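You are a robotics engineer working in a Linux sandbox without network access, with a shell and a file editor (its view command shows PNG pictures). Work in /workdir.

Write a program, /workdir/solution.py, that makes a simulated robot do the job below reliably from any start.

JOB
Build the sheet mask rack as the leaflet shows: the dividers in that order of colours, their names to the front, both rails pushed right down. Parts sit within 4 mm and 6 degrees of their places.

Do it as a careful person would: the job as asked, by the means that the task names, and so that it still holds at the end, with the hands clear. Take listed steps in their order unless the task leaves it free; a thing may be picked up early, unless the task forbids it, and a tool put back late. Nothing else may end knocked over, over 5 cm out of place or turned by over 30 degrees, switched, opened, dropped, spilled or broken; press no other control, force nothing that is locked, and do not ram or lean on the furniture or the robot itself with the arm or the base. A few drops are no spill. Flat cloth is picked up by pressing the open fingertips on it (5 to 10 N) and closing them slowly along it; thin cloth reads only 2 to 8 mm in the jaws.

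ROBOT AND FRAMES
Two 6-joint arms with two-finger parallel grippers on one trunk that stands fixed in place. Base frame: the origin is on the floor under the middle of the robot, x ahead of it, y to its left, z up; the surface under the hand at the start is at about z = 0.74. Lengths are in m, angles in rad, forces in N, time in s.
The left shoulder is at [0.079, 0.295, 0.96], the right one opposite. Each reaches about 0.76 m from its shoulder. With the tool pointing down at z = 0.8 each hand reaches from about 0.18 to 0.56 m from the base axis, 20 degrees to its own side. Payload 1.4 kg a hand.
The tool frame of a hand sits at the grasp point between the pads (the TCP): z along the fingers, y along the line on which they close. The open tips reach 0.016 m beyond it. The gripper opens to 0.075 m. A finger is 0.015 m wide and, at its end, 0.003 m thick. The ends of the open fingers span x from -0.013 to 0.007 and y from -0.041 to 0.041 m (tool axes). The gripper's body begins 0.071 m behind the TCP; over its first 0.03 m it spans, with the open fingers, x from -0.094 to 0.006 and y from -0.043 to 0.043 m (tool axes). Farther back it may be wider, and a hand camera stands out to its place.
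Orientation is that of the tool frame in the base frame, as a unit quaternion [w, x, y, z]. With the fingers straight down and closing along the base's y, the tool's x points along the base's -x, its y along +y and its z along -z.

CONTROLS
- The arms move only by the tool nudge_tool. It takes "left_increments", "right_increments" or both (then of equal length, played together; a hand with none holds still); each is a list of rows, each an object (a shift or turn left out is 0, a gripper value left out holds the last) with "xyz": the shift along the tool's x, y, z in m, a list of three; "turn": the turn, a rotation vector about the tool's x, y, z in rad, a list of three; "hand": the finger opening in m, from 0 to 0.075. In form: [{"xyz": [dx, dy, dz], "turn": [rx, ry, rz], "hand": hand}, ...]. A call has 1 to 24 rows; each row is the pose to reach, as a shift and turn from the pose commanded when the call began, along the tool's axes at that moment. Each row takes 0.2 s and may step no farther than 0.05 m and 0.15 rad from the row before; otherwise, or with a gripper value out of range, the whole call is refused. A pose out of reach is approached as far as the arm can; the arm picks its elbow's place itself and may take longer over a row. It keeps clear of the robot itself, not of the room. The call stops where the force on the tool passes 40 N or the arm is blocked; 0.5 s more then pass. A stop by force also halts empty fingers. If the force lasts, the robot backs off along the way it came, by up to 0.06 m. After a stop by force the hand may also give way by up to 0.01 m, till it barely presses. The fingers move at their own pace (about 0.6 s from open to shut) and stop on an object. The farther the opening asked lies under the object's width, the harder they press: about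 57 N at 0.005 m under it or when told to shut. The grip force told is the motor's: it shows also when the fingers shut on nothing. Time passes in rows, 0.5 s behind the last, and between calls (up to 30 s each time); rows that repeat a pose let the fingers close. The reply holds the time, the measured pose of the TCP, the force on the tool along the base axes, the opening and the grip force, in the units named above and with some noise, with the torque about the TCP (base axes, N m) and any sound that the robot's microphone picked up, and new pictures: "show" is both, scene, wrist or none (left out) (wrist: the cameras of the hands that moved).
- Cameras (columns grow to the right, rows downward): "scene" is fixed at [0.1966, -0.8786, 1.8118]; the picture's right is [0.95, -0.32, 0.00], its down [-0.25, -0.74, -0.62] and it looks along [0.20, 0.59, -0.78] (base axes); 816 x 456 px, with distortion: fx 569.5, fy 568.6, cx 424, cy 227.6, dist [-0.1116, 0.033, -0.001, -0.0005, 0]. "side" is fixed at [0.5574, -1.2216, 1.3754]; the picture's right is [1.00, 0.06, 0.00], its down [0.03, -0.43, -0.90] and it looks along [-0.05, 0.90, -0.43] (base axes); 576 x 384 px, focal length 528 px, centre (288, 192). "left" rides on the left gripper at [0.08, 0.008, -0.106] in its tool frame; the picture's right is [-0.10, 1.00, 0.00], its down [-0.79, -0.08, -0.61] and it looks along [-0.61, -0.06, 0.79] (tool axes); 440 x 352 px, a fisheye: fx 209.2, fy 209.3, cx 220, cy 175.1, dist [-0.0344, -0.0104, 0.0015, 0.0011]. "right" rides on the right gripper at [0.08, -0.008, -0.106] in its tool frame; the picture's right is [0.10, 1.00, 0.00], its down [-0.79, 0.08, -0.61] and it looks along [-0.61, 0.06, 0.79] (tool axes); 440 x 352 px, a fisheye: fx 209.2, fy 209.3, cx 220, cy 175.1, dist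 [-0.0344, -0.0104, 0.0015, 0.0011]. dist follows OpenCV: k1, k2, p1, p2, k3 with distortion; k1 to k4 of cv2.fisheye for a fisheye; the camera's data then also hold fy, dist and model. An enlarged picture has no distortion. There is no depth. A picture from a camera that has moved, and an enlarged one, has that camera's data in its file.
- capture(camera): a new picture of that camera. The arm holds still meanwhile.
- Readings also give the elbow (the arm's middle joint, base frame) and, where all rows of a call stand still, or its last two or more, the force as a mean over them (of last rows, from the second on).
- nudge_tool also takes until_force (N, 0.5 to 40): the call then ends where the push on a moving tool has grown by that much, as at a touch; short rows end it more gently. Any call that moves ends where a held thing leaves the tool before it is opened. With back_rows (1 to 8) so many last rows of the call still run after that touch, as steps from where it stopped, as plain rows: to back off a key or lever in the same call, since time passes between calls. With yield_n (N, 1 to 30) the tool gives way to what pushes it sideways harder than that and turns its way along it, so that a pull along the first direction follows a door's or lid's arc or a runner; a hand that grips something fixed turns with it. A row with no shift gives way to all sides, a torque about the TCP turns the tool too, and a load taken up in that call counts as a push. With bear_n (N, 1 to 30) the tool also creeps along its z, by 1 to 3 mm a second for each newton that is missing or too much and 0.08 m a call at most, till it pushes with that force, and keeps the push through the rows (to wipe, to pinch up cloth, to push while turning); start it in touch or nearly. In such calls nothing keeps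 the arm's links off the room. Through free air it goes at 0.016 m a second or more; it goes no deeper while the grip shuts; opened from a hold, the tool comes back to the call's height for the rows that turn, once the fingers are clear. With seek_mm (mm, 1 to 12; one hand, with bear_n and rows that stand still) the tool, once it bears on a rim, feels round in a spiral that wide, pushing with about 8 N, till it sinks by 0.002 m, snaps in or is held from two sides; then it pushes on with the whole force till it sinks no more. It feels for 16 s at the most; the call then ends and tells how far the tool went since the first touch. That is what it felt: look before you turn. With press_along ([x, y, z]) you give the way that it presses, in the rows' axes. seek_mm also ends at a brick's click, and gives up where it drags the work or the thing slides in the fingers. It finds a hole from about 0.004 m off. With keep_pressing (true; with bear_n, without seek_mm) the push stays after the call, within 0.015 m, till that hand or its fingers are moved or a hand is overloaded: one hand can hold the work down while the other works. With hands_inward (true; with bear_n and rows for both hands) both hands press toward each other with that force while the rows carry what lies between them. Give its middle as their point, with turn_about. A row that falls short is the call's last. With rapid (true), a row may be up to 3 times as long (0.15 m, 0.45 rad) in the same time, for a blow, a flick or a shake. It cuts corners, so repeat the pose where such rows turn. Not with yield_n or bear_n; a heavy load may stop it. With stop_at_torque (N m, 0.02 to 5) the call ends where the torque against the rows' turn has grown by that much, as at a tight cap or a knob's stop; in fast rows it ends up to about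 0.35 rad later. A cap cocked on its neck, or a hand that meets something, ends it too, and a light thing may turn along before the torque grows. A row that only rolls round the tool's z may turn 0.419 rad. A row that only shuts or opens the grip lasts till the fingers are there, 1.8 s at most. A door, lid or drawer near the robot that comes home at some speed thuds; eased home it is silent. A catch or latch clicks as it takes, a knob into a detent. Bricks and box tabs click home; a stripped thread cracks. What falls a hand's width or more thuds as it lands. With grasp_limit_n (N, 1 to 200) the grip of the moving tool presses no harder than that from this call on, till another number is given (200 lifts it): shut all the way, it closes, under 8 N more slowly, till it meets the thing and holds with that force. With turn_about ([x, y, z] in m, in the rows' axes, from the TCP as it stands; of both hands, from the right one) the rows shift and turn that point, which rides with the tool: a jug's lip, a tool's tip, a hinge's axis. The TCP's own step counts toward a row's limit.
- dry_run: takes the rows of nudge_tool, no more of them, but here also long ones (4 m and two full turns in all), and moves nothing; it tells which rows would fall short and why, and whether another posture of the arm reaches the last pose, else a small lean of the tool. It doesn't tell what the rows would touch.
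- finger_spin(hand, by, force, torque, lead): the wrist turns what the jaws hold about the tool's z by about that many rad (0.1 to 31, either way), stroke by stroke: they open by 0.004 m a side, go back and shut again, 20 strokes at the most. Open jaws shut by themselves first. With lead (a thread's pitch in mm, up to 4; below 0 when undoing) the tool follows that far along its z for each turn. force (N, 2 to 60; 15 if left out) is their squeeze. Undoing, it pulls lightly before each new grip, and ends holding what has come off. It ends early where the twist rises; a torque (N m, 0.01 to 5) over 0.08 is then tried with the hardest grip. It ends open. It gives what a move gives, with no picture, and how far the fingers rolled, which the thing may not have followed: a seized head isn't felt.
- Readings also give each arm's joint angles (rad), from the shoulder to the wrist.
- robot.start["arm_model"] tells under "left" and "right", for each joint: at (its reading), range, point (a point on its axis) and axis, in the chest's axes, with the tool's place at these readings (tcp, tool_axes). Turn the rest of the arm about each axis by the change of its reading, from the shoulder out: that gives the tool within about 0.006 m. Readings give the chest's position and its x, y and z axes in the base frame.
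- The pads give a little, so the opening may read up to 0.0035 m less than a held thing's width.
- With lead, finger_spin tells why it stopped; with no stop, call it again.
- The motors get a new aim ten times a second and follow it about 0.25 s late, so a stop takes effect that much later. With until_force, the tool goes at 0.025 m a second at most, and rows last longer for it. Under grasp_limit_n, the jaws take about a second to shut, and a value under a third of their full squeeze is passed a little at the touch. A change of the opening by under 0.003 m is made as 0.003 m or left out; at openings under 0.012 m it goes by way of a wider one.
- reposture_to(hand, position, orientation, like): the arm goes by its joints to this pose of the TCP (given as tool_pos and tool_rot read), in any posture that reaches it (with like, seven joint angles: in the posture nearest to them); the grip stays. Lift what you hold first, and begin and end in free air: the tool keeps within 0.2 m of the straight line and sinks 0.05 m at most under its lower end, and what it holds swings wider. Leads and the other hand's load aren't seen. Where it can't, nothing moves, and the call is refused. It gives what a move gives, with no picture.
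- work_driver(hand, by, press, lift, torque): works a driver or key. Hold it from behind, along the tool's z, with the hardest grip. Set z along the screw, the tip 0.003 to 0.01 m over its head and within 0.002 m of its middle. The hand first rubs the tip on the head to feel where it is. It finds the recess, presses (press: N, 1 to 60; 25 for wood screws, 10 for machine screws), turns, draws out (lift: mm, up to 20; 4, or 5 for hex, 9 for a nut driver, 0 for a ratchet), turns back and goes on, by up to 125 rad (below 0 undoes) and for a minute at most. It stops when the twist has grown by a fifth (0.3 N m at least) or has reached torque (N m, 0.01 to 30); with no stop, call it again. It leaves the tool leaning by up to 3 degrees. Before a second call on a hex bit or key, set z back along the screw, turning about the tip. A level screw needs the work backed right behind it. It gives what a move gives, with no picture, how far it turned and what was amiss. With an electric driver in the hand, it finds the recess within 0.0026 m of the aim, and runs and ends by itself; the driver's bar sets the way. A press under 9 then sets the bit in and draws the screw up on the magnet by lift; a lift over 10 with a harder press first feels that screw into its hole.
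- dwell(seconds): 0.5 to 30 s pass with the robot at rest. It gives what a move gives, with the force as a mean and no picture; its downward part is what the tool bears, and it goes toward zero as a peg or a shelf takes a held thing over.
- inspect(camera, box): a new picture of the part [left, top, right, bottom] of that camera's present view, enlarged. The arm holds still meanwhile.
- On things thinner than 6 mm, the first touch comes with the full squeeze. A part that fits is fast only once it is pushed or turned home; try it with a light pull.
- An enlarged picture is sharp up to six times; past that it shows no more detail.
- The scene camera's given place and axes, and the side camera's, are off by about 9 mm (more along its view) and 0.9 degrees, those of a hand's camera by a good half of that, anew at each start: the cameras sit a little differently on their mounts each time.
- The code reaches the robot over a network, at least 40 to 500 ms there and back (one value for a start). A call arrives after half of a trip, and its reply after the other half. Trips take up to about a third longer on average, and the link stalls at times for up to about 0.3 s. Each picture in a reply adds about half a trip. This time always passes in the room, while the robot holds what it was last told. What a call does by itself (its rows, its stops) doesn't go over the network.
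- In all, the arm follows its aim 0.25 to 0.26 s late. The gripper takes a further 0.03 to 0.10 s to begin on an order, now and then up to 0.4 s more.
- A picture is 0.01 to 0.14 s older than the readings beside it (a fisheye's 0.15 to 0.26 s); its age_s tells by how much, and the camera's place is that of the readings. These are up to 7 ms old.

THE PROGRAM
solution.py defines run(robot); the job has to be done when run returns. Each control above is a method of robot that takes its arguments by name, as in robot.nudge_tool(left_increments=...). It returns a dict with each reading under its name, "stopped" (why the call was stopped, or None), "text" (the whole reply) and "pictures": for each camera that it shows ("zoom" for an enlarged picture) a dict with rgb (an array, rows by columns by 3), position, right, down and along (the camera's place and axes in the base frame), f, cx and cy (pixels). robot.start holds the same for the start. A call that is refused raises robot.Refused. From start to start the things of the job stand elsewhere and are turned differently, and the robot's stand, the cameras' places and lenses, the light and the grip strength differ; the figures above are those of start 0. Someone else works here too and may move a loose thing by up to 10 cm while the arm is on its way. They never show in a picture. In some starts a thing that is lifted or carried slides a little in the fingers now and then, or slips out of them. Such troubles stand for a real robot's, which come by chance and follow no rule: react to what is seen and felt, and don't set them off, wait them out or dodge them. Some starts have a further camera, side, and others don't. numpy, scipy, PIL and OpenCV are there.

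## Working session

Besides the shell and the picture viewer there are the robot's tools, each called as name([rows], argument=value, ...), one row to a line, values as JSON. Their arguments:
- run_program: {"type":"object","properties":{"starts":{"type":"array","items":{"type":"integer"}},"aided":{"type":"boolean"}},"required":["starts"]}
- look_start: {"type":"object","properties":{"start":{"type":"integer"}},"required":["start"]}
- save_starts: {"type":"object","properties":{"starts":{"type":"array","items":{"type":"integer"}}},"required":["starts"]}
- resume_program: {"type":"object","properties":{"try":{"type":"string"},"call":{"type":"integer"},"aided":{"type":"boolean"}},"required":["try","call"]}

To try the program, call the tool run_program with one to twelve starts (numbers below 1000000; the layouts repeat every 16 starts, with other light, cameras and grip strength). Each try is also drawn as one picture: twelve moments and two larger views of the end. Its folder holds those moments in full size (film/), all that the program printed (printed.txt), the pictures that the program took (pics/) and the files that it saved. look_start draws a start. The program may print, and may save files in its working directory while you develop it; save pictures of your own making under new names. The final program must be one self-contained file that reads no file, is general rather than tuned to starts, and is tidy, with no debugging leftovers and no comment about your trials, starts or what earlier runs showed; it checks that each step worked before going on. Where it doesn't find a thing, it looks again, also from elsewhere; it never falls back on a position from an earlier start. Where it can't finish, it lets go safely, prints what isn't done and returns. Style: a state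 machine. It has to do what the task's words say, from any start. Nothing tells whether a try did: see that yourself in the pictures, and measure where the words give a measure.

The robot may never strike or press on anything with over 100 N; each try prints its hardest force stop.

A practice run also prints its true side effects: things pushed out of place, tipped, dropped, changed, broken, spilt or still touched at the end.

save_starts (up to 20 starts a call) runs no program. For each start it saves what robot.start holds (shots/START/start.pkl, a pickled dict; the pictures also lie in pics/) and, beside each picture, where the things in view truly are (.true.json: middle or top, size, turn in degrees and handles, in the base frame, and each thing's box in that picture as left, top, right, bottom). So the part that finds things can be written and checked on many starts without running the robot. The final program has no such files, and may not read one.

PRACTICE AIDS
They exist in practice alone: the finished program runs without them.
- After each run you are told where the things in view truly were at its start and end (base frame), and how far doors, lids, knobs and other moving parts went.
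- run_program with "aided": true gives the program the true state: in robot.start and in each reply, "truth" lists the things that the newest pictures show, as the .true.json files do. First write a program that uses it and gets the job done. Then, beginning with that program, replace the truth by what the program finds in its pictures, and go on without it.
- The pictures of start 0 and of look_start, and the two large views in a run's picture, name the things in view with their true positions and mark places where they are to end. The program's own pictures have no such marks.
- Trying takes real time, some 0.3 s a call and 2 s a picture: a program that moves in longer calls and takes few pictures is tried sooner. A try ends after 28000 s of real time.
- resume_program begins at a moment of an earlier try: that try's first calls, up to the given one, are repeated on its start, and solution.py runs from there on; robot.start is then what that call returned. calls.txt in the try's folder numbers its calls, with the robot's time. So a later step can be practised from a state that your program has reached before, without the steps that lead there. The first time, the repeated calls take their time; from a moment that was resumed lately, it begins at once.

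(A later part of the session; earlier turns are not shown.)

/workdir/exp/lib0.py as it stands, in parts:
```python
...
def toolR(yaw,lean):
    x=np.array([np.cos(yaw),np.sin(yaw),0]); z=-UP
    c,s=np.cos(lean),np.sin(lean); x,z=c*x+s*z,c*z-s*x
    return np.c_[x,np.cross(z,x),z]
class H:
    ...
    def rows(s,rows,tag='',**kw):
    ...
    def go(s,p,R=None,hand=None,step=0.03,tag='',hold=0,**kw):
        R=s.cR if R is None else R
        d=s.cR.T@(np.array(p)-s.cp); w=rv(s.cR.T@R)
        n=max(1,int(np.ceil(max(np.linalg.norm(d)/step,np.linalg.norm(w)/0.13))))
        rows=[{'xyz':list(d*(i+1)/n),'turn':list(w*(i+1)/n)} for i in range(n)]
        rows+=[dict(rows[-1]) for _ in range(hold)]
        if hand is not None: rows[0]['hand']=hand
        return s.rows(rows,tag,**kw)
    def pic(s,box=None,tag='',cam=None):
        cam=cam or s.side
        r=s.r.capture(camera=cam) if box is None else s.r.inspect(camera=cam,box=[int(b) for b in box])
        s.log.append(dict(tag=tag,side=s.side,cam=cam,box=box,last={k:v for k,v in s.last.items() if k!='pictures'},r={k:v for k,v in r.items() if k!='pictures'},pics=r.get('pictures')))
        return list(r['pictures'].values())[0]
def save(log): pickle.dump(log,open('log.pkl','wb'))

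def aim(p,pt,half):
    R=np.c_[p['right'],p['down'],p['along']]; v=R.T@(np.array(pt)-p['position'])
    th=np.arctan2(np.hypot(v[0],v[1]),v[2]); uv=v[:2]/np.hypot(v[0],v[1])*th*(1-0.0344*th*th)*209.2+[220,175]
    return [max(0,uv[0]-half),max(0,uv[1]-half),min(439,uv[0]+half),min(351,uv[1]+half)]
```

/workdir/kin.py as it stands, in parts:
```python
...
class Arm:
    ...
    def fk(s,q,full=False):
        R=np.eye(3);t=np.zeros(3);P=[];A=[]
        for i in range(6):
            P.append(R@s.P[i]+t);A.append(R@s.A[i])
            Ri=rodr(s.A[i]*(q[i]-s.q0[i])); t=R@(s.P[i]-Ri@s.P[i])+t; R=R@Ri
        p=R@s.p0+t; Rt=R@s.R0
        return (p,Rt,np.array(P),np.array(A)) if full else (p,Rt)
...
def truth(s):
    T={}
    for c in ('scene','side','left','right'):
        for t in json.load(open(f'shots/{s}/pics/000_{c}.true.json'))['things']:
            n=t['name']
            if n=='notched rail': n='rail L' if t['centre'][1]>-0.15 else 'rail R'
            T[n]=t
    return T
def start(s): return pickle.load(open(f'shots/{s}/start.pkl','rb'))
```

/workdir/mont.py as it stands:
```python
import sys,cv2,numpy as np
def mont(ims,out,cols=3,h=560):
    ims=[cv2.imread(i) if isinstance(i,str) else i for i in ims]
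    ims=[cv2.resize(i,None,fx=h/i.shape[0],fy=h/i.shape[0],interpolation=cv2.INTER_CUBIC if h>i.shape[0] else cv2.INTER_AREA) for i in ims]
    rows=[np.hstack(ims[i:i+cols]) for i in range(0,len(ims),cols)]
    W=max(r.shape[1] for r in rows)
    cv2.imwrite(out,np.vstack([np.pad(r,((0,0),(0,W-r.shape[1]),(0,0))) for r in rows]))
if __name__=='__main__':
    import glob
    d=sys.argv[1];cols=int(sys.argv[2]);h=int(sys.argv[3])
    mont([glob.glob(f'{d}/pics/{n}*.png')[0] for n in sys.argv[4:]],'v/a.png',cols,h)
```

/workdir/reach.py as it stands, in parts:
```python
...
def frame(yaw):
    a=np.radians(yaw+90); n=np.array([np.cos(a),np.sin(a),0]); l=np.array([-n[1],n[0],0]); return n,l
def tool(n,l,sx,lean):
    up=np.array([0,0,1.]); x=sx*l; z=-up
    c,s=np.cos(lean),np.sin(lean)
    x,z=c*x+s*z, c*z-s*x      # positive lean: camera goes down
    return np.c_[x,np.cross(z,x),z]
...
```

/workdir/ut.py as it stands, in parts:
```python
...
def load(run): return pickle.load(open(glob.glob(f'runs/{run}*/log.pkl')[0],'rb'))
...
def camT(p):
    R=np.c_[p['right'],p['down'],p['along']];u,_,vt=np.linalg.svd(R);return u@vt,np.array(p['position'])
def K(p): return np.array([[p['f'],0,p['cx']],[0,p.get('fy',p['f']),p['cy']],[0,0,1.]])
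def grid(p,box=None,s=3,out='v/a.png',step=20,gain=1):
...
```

View /workdir/v/a.png

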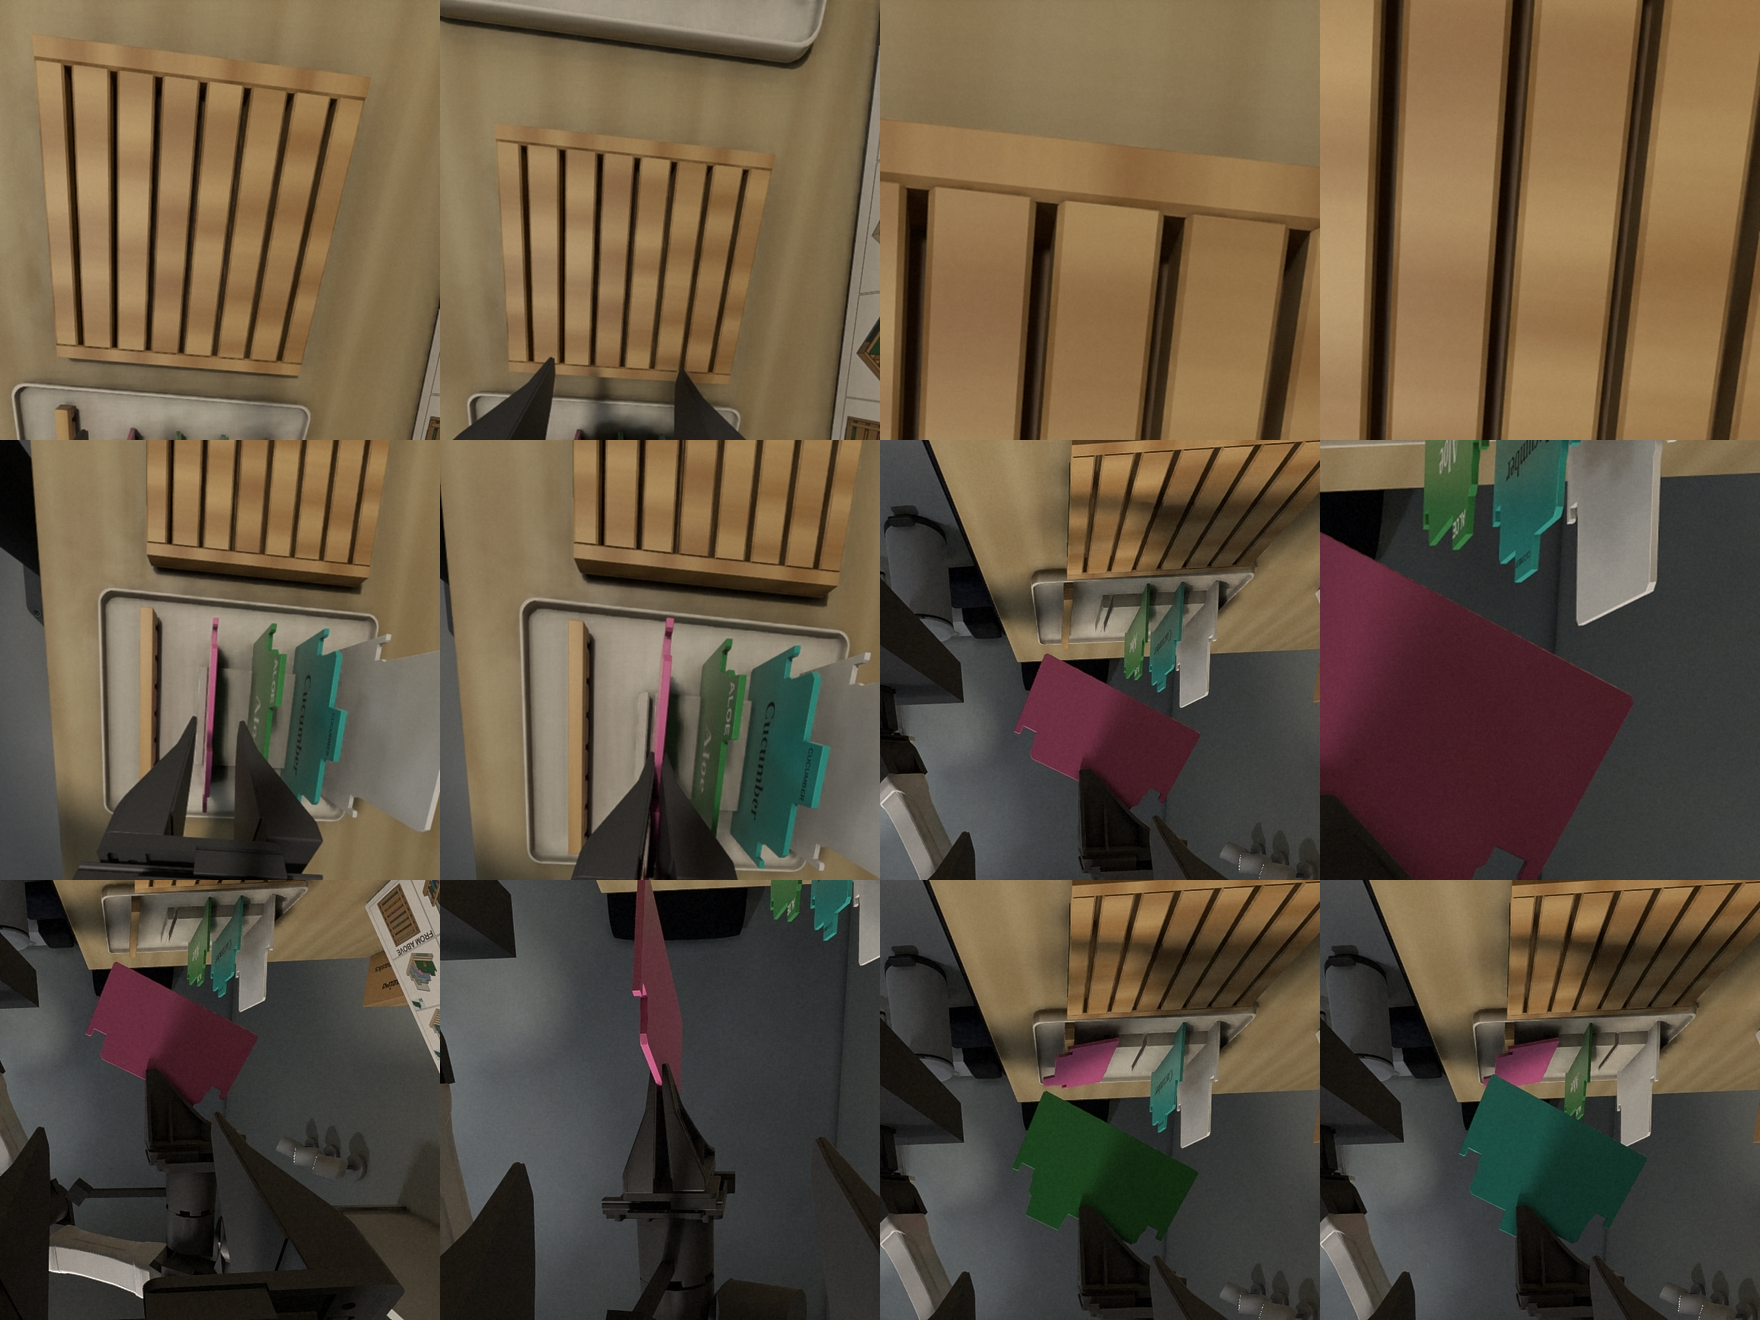

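```bash
cd /workdir
cat > pj.py <<'E'
import json,cv2,numpy as np,glob
def P(run,n):
    f=glob.glob(f'runs/{run}*/pics/{n:03d}_*.png')[0]
    p=json.load(open(f[:-4]+'.json'));p['rgb']=cv2.imread(f)[:,:,::-1].copy();return p
E
python3 -c "
from ut import *;from pj import *
a=grid(P('004',55),[120,200,330,410],4,None,10,2.5)
b=grid(P('004',77),[130,180,340,390],4,None,10,2.5)
c=grid(P('004',33),[130,140,340,350],4,None,10,3)
d=grid(P('004',30),[60,130,270,340],4,None,10,3)
mont([a,b,c,d],'v/a.png',2,840)
"
```

```text
(no output)
```

View /workdir/v/a.png

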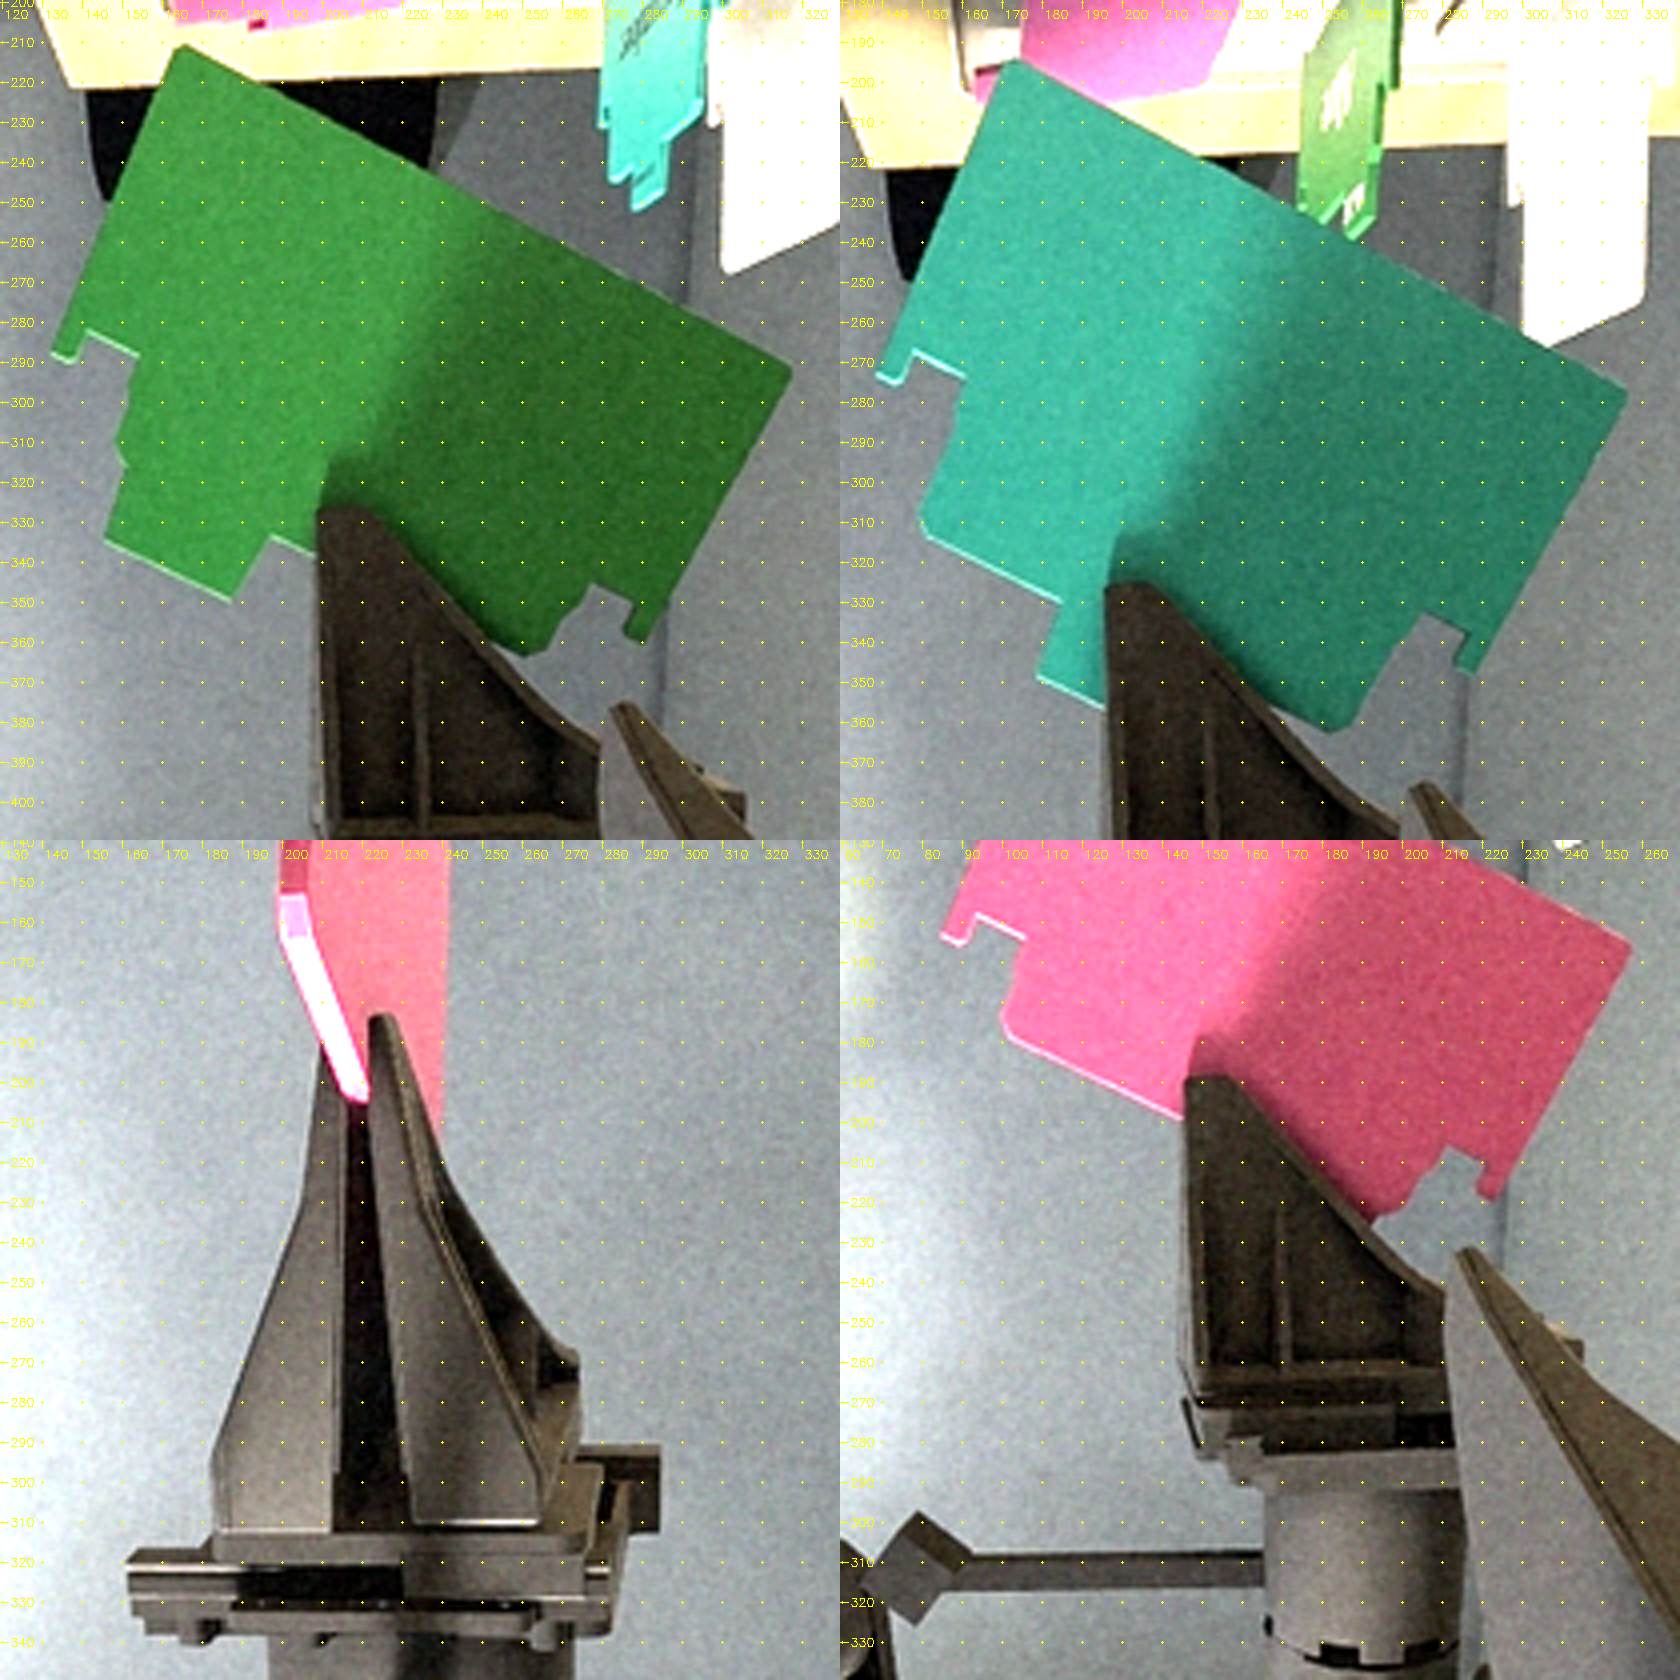

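```bash
cd /workdir; cat > t1.py <<'E'
from ut import *;from pj import *
def line(im,a,b,ch):
    a=np.array(a,float);b=np.array(b,float);d=(b-a)/np.linalg.norm(b-a);n=np.array([-d[1],d[0]]);pts=[]
    for t in np.linspace(0,1,30):
        c=a+t*(b-a);s=np.arange(-4,4.01,.25);xy=(c+s[:,None]*n).astype(np.float32)
        v=cv2.remap(ch,xy[None,:,0],xy[None,:,1],cv2.INTER_LINEAR)[0];g=np.abs(np.diff(v));g=np.maximum(g-.3*g.max(),0)
        pts.append(c+n*((s[1:]+s[:-1])/2@g/g.sum()))
    pts=np.array(pts);m=pts.mean(0);v=np.linalg.svd(pts-m)[2][1];return np.r_[v,-v@m]
outs=[]
for n,segs in ((55,[((170,213),(312,290)),((162,216),(135,283)),((315,298),(283,355)),((147,335),(175,349))]),(77,[((168,197),(310,275)),((159,200),(131,268)),((313,283),(280,343)),((143,314),(172,328))])):
    p=P('004',n);im=p['rgb'].astype(np.float32);ch=cv2.GaussianBlur(im[:,:,1]-im[:,:,0],(0,0),.7)
    ls=[line(im,*s,ch) for s in segs];Ki=np.linalg.inv(K(p));N=[K(p).T@l for l in ls];N=[x/np.linalg.norm(x) for x in N]
    u=np.cross(N[0],N[3]);u/=np.linalg.norm(u);v=np.cross(N[1],N[2]);v/=np.linalg.norm(v)
    print('orth',u@v)
    # use side vanishing point + orthogonality
    u=np.cross(N[0],v);u/=np.linalg.norm(u)
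    if u[0]<0:u=-u
    if v[1]<0:v=-v
    a=np.cross(N[0],N[1]);a/=a[2];b=np.cross(N[0],N[2]);b/=b[2]
    sol=np.linalg.lstsq(np.c_[b,-a],0.158*u,rcond=None)[0];o=(b*sol[0]+a*sol[1])/2
    U,V=np.meshgrid(np.arange(-90,90,.125)/1e3,np.arange(150,-5,-.125)/1e3)
    X=o+U[...,None]*u+V[...,None]*v;x=X@K(p).T;x=(x[...,:2]/x[...,2:]).astype(np.float32)
    r=cv2.remap(np.clip(im*2.5,0,255)[:,:,::-1].astype(np.uint8),x[...,0],x[...,1],cv2.INTER_CUBIC)
    for k in range(-90,90,10): cv2.line(r,((k+90)*8,0),((k+90)*8,2000),(0,255,255),1);cv2.putText(r,str(k),((k+90)*8+2,14),0,.5,(0,0,255))
    for k in range(0,150,10): cv2.line(r,(0,(150-k)*8),(2000,(150-k)*8),(0,255,255),1);cv2.putText(r,str(k),(2,(150-k)*8-2),0,.5,(0,0,255))
    outs.append(r[:800])
cv2.imwrite('v/a.png',np.vstack(outs))
E
python3 t1.py
```

```text
orth 0.0023679303722803076
orth 0.048326786262884114
```

View /workdir/v/a.png

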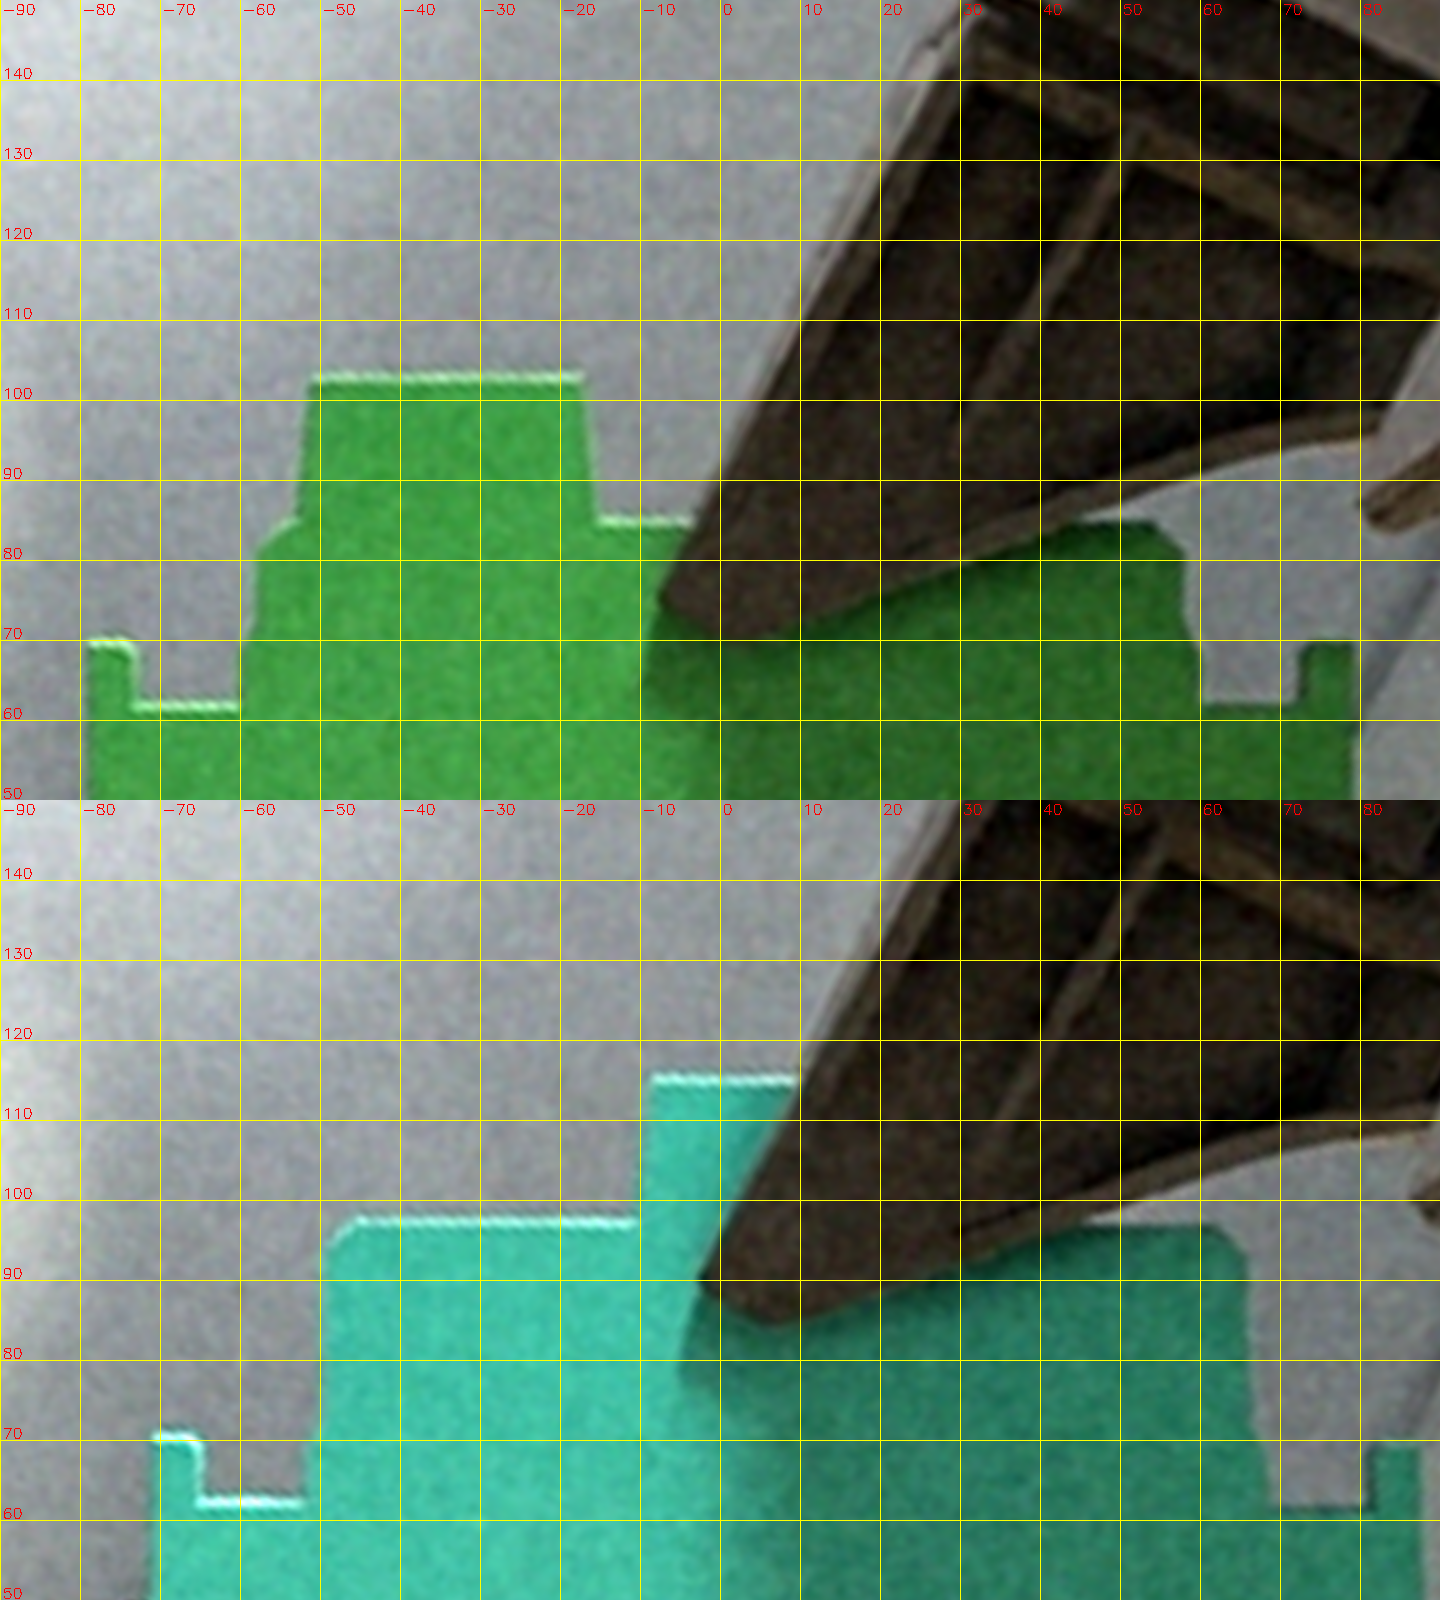

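```bash
cd /workdir
cat > ik2.py <<'E'
from kin import *
class Arm2:
    """closed form; vectorised"""
    def __init__(s,st,side):
        a=Arm(st,side); s.a=a; s.rng=a.rng
        q=np.array([0,0,np.pi/2,0,np.pi/2,0]); p,R,P,A=a.fk(q,True)
        s.o=P[0].copy(); s.s1=np.sign(A[0][2]); s.sh=np.array([P[1][0]-P[0][0],P[1][2]])
        u=(P[2]-P[1])[[0,2]];f=(P[3]-P[2])[[0,2]]
        s.L1=np.hypot(*u);s.L2=np.hypot(*f);s.a2=np.arctan2(f[1],f[0]);s.a1=np.arctan2(u[1],u[0])
        W=np.array([P[4][0],P[4][1],P[5][2]]); s.L3=W[0]-P[3][0]; s.w=R.T@(W-p)
        s.s5=np.sign(A[4][2]);s.s6=np.sign(A[5][0])
        s.dz=W[2]-P[3][2]
    def ik(s,p,R):
        W=p+R@s.w; d=W[...,:2]-s.o[:2]; az=np.arctan2(d[...,1],d[...,0]); r=np.hypot(d[...,0],d[...,1])
        c,sn=np.cos(az),np.sin(az); z=R[...,:,2]; x=R[...,:,0]
        zr=z[...,0]*c+z[...,1]*sn; zm=-z[...,0]*sn+z[...,1]*c; pit=np.arctan2(z[...,2],zr)
        pit=np.where(pit>np.pi/2,pit-2*np.pi,pit)
        er=r-s.L3*np.cos(pit)-s.sh[0]; ez=W[...,2]-s.L3*np.sin(pit)-s.sh[1]
        D=np.hypot(er,ez); bend=np.arccos(np.clip((D*D-s.L1**2-s.L2**2)/(2*s.L1*s.L2),-1,1))
        up=np.arctan2(ez,er)+np.arctan2(s.L2*np.sin(bend),s.L1+s.L2*np.cos(bend))
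        q2=s.a1-up; q3=np.pi/2+bend-(s.a1-s.a2); q4=-pit-q2-(q3-np.pi/2)
        q5=np.pi/2+s.s5*np.arcsin(np.clip(zm,-1,1))
        x0=np.stack([np.sin(pit)*c,np.sin(pit)*sn,-np.cos(pit)],-1)
        q6=s.s6*np.arctan2((np.cross(x0,x)*z).sum(-1),(x0*x).sum(-1))
        return np.stack([az*s.s1,q2,q3,q4,q5,q6],-1), s.L1+s.L2-D
    def margin(s,p,R):
        q,m=s.ik(p,R); j=np.minimum(q-s.rng[:,0],s.rng[:,1]-q)
        j[...,2]=s.rng[2,1]-q[...,2]
        return np.minimum(m,(j.min(-1)-0.02)*0.15)
if __name__=='__main__':
  for side in ('left','right'):
    a=Arm2(start(0),side);print(a.L1,a.L2,a.L3,a.w,a.dz,a.a1,a.a2,a.sh)
    for k in range(3):
        q=np.array([.3,.5,1.2,.8,1.2,.7])+np.random.randn(6)*.3;p,R=a.a.fk(q);print(a.ik(p,R)[0]-q)
E
python3 ik2.py
cat > reach2.py <<'E'
from ik2 import *
from reach import frame,tool
def scan(a,c,n,l,z0,top,lift,tilt=0):
    # returns margin[sx,lean,u] ; grip 8mm below top edge, or on side edge
    out={}
    for sx in (1,-1):
        for lean in range(-90,91,10):
            R=Rot.from_rotvec(-l*np.radians(tilt)).as_matrix()@tool(n,l,sx,np.radians(lean))
            best=(-1,)
            for u,h in [(u,top-0.012) for u in (-.045,-.02,0,.02,.045)]+[(u,h) for u in(-.045,.045) for h in (top-.03,top-.05) if h>0.07]:
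                if h<top-0.02 and (u*sx*lean<=0 or abs(lean)<40): continue
                p=np.r_[c[:2],z0]+l*u+[0,0,h]-n*h*np.radians(tilt)
                m=min(a.margin(p,R),a.margin(p+[0,0,lift],R))
                out[sx,lean,u,h]=m
    return out
for s in range(16):
    st=start(s);T=truth(s);L=Arm2(st,'left');Rr=Arm2(st,'right')
    b=T['grooved base'];bn,bl=frame(b['yaw']);bc=np.array(b['centre']);txt=''
    for nm,a,k,top in (('back plate',Rr,3,.135),('cucumber divider',Rr,1,.097),('honey divider',L,-2,.085),('olive divider',L,2,.097)):
        t=T[nm];n,l=frame(t['yaw']);c=np.array(t['centre'])-n*np.radians(t['tilt'])*t['size'][2]/2
        A=scan(a,c,n,l,.744,top,.024);B=scan(a,bc+bn*k*.028,bn,bl,.748,top,.024)
        f=lambda D,lim:max(v for k,v in D.items() if abs(k[1])<=lim)*1e3
        J={k:min(A[k],B[k]) for k in A};kb=max(J,key=J.get)
        txt+=' | %s pick %3.0f %3.0f %3.0f put %3.0f %3.0f %3.0f both %3.0f'%(nm[:2],f(A,30),f(A,60),f(A,90),f(B,30),f(B,60),f(B,90),J[kb]*1e3)
        if nm[0]=='b': txt+=' %2d %3d'%kb[:2]
    print('%2d'%s,txt)
E
python3 reach2.py
```

```text
0.2639551999543197 0.25225802818315357 0.07392209163249547 [-0.0441 -0.0001 -0.1663] 4.790354629324867e-05 1.5708518908215894 0.2401802302906549 [0.02 0.96]
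[ 0.0004  0.0001 -0.0004  0.0003 -0.     -0.    ]
[ 0.0004  0.0003 -0.0006  0.0003 -0.0001 -0.0001]
[ 0.0005  0.0002 -0.0003  0.0001 -0.0001  0.    ]
0.2639566026612112 0.252217558403666 0.07396556447458746 [-0.044  -0.     -0.1663] 1.5986115554644797e-05 1.570698058163176 0.24030991180577393 [0.02 0.96]
[-0.0004  0.0012 -0.0025  0.0015 -0.0002  0.0001]
[-0.0003  0.0003 -0.0006  0.0005 -0.0001  0.    ]
[-0.0003  0.0001 -0.0005  0.0005 -0.0001  0.0001]
 0  | ba pick  37  41  41 put  45  60  60 both   9  1   0 | cu pick  81  88  88 put  93 102 102 both  54 | ho pick  54  67  67 put  58 124 124 both  67 | ol pick  86 101 101 put -24  53  78 both  53
 1  | ba pick  58  80  80 put  81 107 107 both  21 -1   0 | cu pick 106 119 119 put 127 135 135 both  31 | ho pick  95 116 116 put  50 107 107 both 102 | ol pick 134 141 141 put  -8  20  54 both  53
 2  | ba pick  16  37  43 put  25  41  43 both -22 -1   0 | cu pick  66  76  76 put  77  91  91 both  34 | ho pick  35  48  53 put  25 114 114 both  53 | ol pick  65  83  83 put -24  17  61 both  41
 3  | ba pick  25  25  25 put  55  88  88 both  22 -1  30 | cu pick  73  73  73 put 111 127 127 both  71 | ho pick  48  48  48 put 104 137 137 both  47 | ol pick  82  87  87 put  12  86  86 both  47
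 4  | ba pick   8  25  28 put  47  62  62 both -22 -1   0 | cu pick  63  73  73 put  94 104 104 both  41 | ho pick  33  45  47 put  29 106 106 both  47 | ol pick  74  83  83 put -22   8  52 both  30
 5  | ba pick  68  81  81 put  56  68  68 both  30  1 -10 | cu pick 108 113 113 put 101 113 113 both  57 | ho pick  92  92  92 put  56 132 132 both  57 | ol pick  98  98  98 put -26  60  87 both  23
 6  | ba pick -19 -19 -19 put  -5  17  26 both -20  1 -20 | cu pick  41  41  41 put  57  72  72 both  37 | ho pick -11 -11 -11 put  45 113 113 both -12 | ol pick  35  35  35 put -12  26  61 both  10
 7  | ba pick  40  65  65 put   6  25  30 both -30  1   0 | cu pick  74 102 102 put  67  73  73 both  23 | ho pick  -4   5  14 put  22 107 107 both  14 | ol pick  43  53  53 put -23   7  51 both  20
 8  | ba pick   7   7   7 put  -7  17  27 both -12  1 -30 | cu pick  64  64  64 put  56  70  70 both  43 | ho pick  45  58  58 put  45 108 108 both  58 | ol pick  79  93  93 put  -9  20  56 both  43
 9  | ba pick   8  17  17 put  24  42  44 both -23 -1   0 | cu pick  63  70  70 put  79  90  90 both  43 | ho pick  29  42  50 put  60 127 127 both  50 | ol pick  63  78  78 put -25  58  82 both  58
10  | ba pick  25  29  29 put  64  76  76 both  12 -1 -10 | cu pick  77  82  82 put 109 124 124 both  62 | ho pick  76  89  89 put  51 124 124 both  86 | ol pick 108 120 120 put -25  46  75 both  46
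11  | ba pick  52  67  67 put  62  73  73 both  19  1   0 | cu pick  95 103 103 put 104 118 118 both  52 | ho pick  81  97  97 put  57 124 124 both  97 | ol pick 113 128 128 put -24  52  78 both  52
12  | ba pick   3  22  28 put -12 -11 -11 both -24 -1 -10 | cu pick  59  73  73 put  61  61  61 both  36 | ho pick  45  58  58 put  25 125 131 both  58 | ol pick  73  93  93 put -47  42  83 both  47
13  | ba pick  79  89  89 put  91 103 103 both  60 -1  10 | cu pick 108 108 108 put 129 129 129 both  79 | ho pick 117 117 117 put 118 163 163 both 100 | ol pick 126 126 126 put  53 134 134 both  79
14  | ba pick  10  23  23 put  33  55  58 both -24  1   0 | cu pick  65  72  72 put  74  99  99 both  29 | ho pick   3  13  20 put  43  97  97 both  20 | ol pick  50  60  60 put -23   4  43 both  22
15  | ba pick  -8   4   4 put  42  56  56 both -22 -1   0 | cu pick  56  58  58 put  90 104 104 both  40 | ho pick  32  45  51 put  21  97  97 both  51 | ol pick  64  81  81 put -38  -9  36 both  18
```

```bash
cd /workdir
cat > t2.py <<'E'
from ut import *;from pj import *
def line(ch,a,b,w=3):
    a=np.array(a,float);b=np.array(b,float);d=(b-a)/np.linalg.norm(b-a);n=np.array([-d[1],d[0]]);pts=[]
    for t in np.linspace(0.05,.95,60):
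        c=a+t*(b-a);s=np.arange(-w,w+.01,.25);xy=(c+s[:,None]*n).astype(np.float32)
        v=cv2.remap(ch,xy[None,:,0],xy[None,:,1],cv2.INTER_LINEAR)[0];g=np.abs(np.diff(v));g=np.maximum(g-.5*g.max(),0)
        pts.append(c+n*((s[1:]+s[:-1])/2@g/g.sum()))
    pts=np.array(pts)
    for _ in range(3):
        m=pts.mean(0);v=np.linalg.svd(pts-m)[2][1];e=np.abs((pts-m)@v);pts=pts[e<max(.3,2*np.median(e))]
    return np.r_[v,-v@m]
p=P('004',6);im=cv2.GaussianBlur(p['rgb'].astype(np.float32),(0,0),.8);ch=np.log(im[:,:,0]/im[:,:,1])
c=np.array([[56,124],[335,155],[290,383],[70,372]],float)
ls=[line(ch,c[i],c[(i+1)%4]) for i in range(4)]
c=np.array([np.cross(ls[i-1],ls[i]) for i in range(4)]);c=c[:,:2]/c[:,2:];print(c)
X=np.array([[-.104,.09,0],[.104,.09,0],[.104,-.09,0],[-.104,-.09,0]])
ok,r,t=cv2.solvePnP(X,c,K(p),None,flags=cv2.SOLVEPNP_IPPE);R=cv2.Rodrigues(r)[0]
print(cv2.projectPoints(X,r,t,K(p),None)[0][:,0]-c)
Rc,pc=camT(p);print('cam true',(-R.T@t).ravel()+[.45,-.15,.763],'read',pc,np.degrees(Rot.from_matrix(R.T@Rc.T).as_rotvec()))
outs=[]
for n in (6,8,9):
    p=P('004',n);s=7
    U,V=np.meshgrid(np.arange(-110*s,110*s)/s/1e3,np.arange(100*s,(20 if n!=9 else -10)*s,-1)/s/1e3)
    x=(np.stack([U,V,0*U],-1)@R.T+t.ravel())@K(p).T;x=(x[...,:2]/x[...,2:]).astype(np.float32)
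    o=cv2.remap(np.clip(p['rgb']*1.3,0,255)[:,:,::-1].astype(np.uint8),x[...,0],x[...,1],cv2.INTER_CUBIC)[:400 if n!=9 else 2000]
    if n==9:
        o=o[-300:];pr=o[100:200,:,2].mean(0);d=np.diff(pr);print([(round((i+.5)/s-110,2),round(d[i],1)) for i in range(2,len(d)-2) if abs(d[i])>2 and abs(d[i])==np.abs(d[i-2:i+3]).max()])
    for k in range(-110,110,10): cv2.line(o,((k+110)*s,0),((k+110)*s,30),(0,255,255),1);cv2.putText(o,str(k),((k+110)*s+2,14),0,.5,(0,0,255))
    if n!=9:
      for k in range(0,100,10): cv2.line(o,(0,(100-k)*s),(2000,(100-k)*s),(0,255,255),1);cv2.putText(o,str(k),(2,(100-k)*s-2),0,.5,(0,0,255))
    outs.append(o)
cv2.imwrite('v/a.png',np.vstack(outs))
E
python3 t2.py
```

```text
[[ 53.9578 122.2159]
 [335.0173 153.5934]
 [288.0034 384.6591]
 [ 68.4482 371.7835]]
[[-1.9198  0.5517]
 [ 1.8405 -0.2974]
 [-1.5776  0.1851]
 [ 1.6263 -0.3718]]
cam true [ 0.4392 -0.1819  0.9876] read [ 0.4313 -0.1815  0.9762] [-0.2082  0.4333 -1.529 ]
[(-41.07, np.float64(120.8)), (-30.79, np.float64(-26.7)), (-29.21, np.float64(-31.1)), (-28.21, np.float64(-12.9)), (-25.36, np.float64(10.5)), (-24.5, np.float64(17.2)), (-23.07, np.float64(16.7)), (-2.64, np.float64(-21.9)), (-1.07, np.float64(-31.3)), (1.5, np.float64(9.0)), (2.64, np.float64(-12.4)), (3.64, np.float64(29.4)), (5.21, np.float64(13.9)), (25.64, np.float64(-17.0)), (26.93, np.float64(-31.2)), (28.07, np.float64(10.9)), (29.07, np.float64(-14.0)), (31.64, np.float64(28.1)), (33.36, np.float64(10.3)), (53.79, np.float64(-20.7)), (54.93, np.float64(-15.2)), (59.5, np.float64(29.7)), (61.5, np.float64(7.0)), (62.93, np.float64(-10.9)), (63.93, np.float64(-12.1))]
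```

View /workdir/v/a.png

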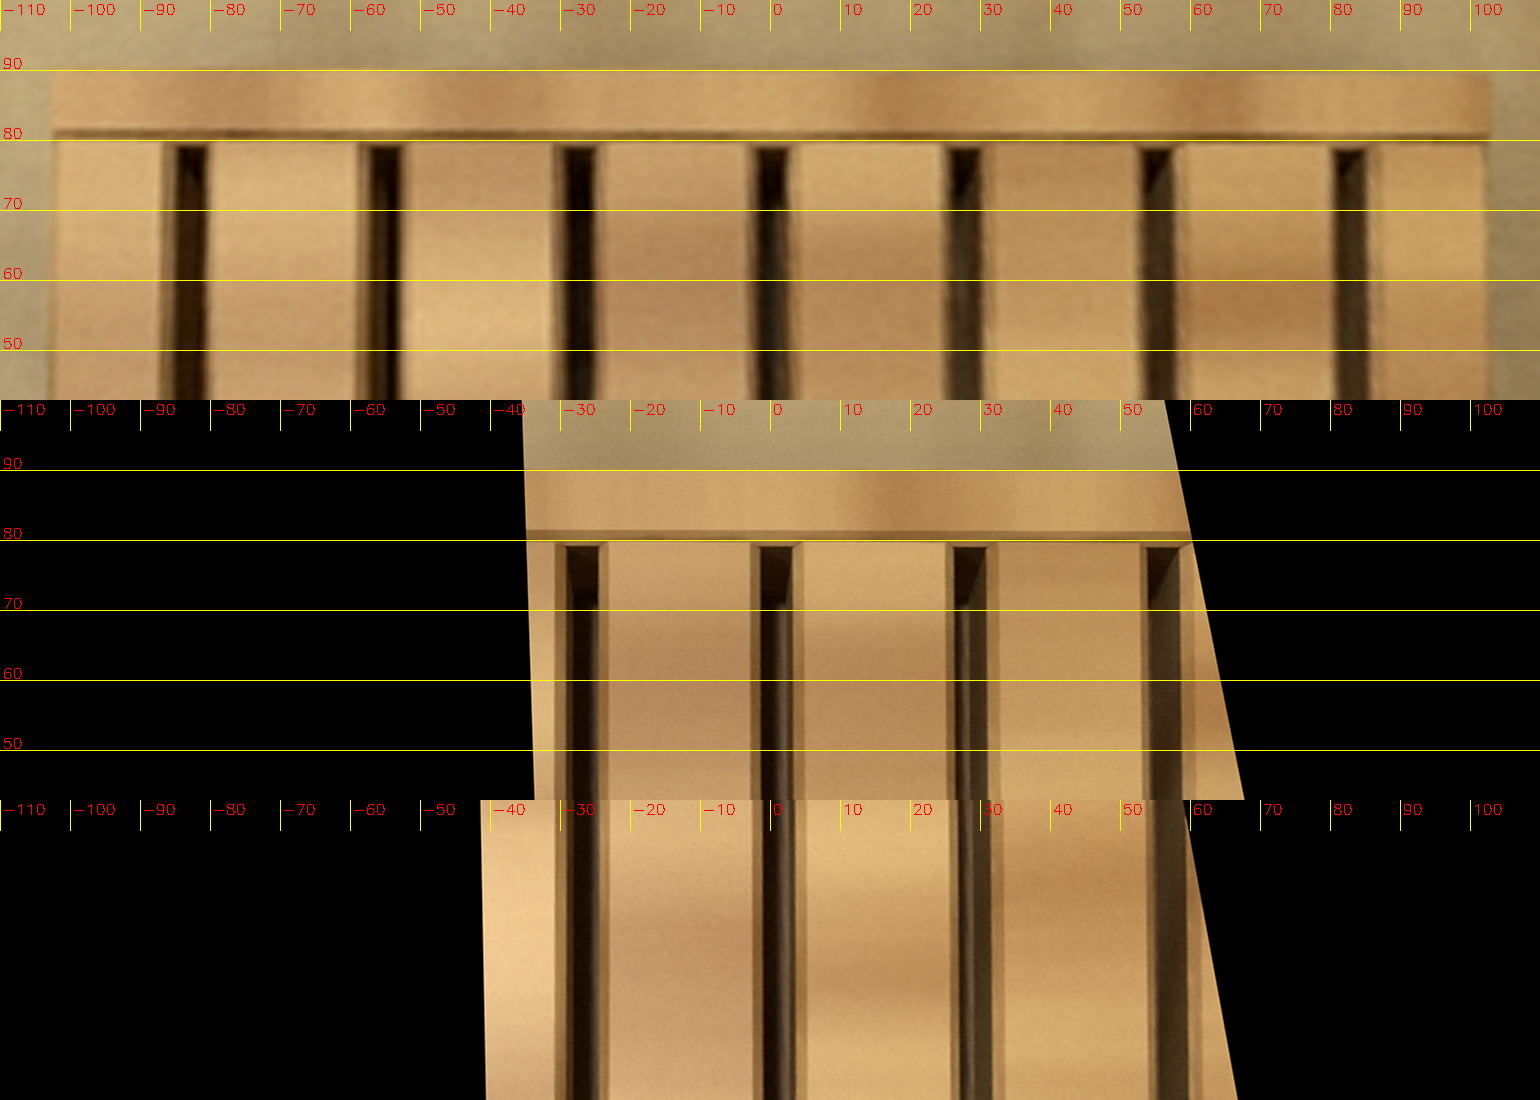

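```bash
cd /workdir
cat > exp/e3.py <<'E'
def run(robot):
    log=[];R=H(robot,'right',log);L=H(robot,'left',log)
    d=np.radians
    T={t['name']+('' if 'rail' not in t['name'] else 'LR'[t['centre'][1]<0]):t for t in robot.start['truth']}
    A,B=R,L;sg=-1
    B.go([0.30,0.25,1.0],toolR(d(180),0));B.go([0.33,0.10,1.0],toolR(d(90),d(70)),tag='viewer')
    c=np.array(T['notched railR']['centre']);Rg=toolR(d(90),0)
    A.go([0.35,c[1],0.92],Rg,hand=0.035);p=A.pic(tag='pre');A.pic([100,20,340,250],'pre')
    A.go([c[0],c[1],0.80],Rg);A.pic([100,20,340,250],'pre')
    A.go([c[0],c[1],0.772],Rg,until_force=10,tag='down');A.go(A.cp,hand=0.0,hold=2,tag='shut');g=A.cp.copy()
    A.go(g+[0,0,0.03],step=0.01,tag='lift');A.pic([110,10,330,230],'held')
    A.go([g[0],g[1],0.95]);A.go([0.33,-0.06,0.93],toolR(d(180),0),tag='show')
    p=B.pic(tag='show');B.pic(aim(p,A.cp,95),'show');B.pic(aim(p,A.cp+[0.075,0,-.015],36),'show');B.pic(aim(p,A.cp+[-0.075,0,-.015],36),'show');B.pic(aim(p,A.cp+[0,0,-.015],36),'show')
    A.go([0.33,-0.14,0.93],toolR(d(105),0),tag='show');p=B.pic(tag='show2');B.pic(aim(p,A.cp+[-0.02,0.09,-0.01],36),'show2')
    A.go([g[0],g[1],0.95],Rg);A.go(g+[0,0,0.02]);A.go(g,until_force=8);A.go(A.cp,hand=0.03,hold=1);A.go(A.cp+[0,0,0.16])
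    B.go([0.30,0.22,1.0],toolR(d(180),0),hand=0.075)
    for y,yaw,ln,z in ((0.12,180,15,0.93),(0.20,270,-10,0.92)):
        B.go([0.36 if yaw==180 else 0.42,y,z],toolR(d(yaw),d(ln)),hand=0.0,tag='tray');p=B.pic(tag='tray');B.pic(aim(p,[0.43,0.12,0.76],115),'tray')
    B.go([0.30,0.25,1.0],toolR(d(180),0))
    # drag the base by its far edge
    A.go([0.42,-0.15,0.90],toolR(d(180),d(10)),hand=0.0);A.go([0.58,-0.15,0.80],toolR(d(180),d(30)));A.go([0.575,-0.15,0.765],tag='behind',until_force=10)
    for k in range(7): A.go(A.cp-[0.013,0,0],step=0.007,tag='drag')
    A.go(A.cp+[0.01,0,0.10]);A.pic(cam='side');A.pic(cam='scene')
    save(log)
E
cat exp/lib0.py exp/e3.py > solution.py
```

```text
(no output)
```

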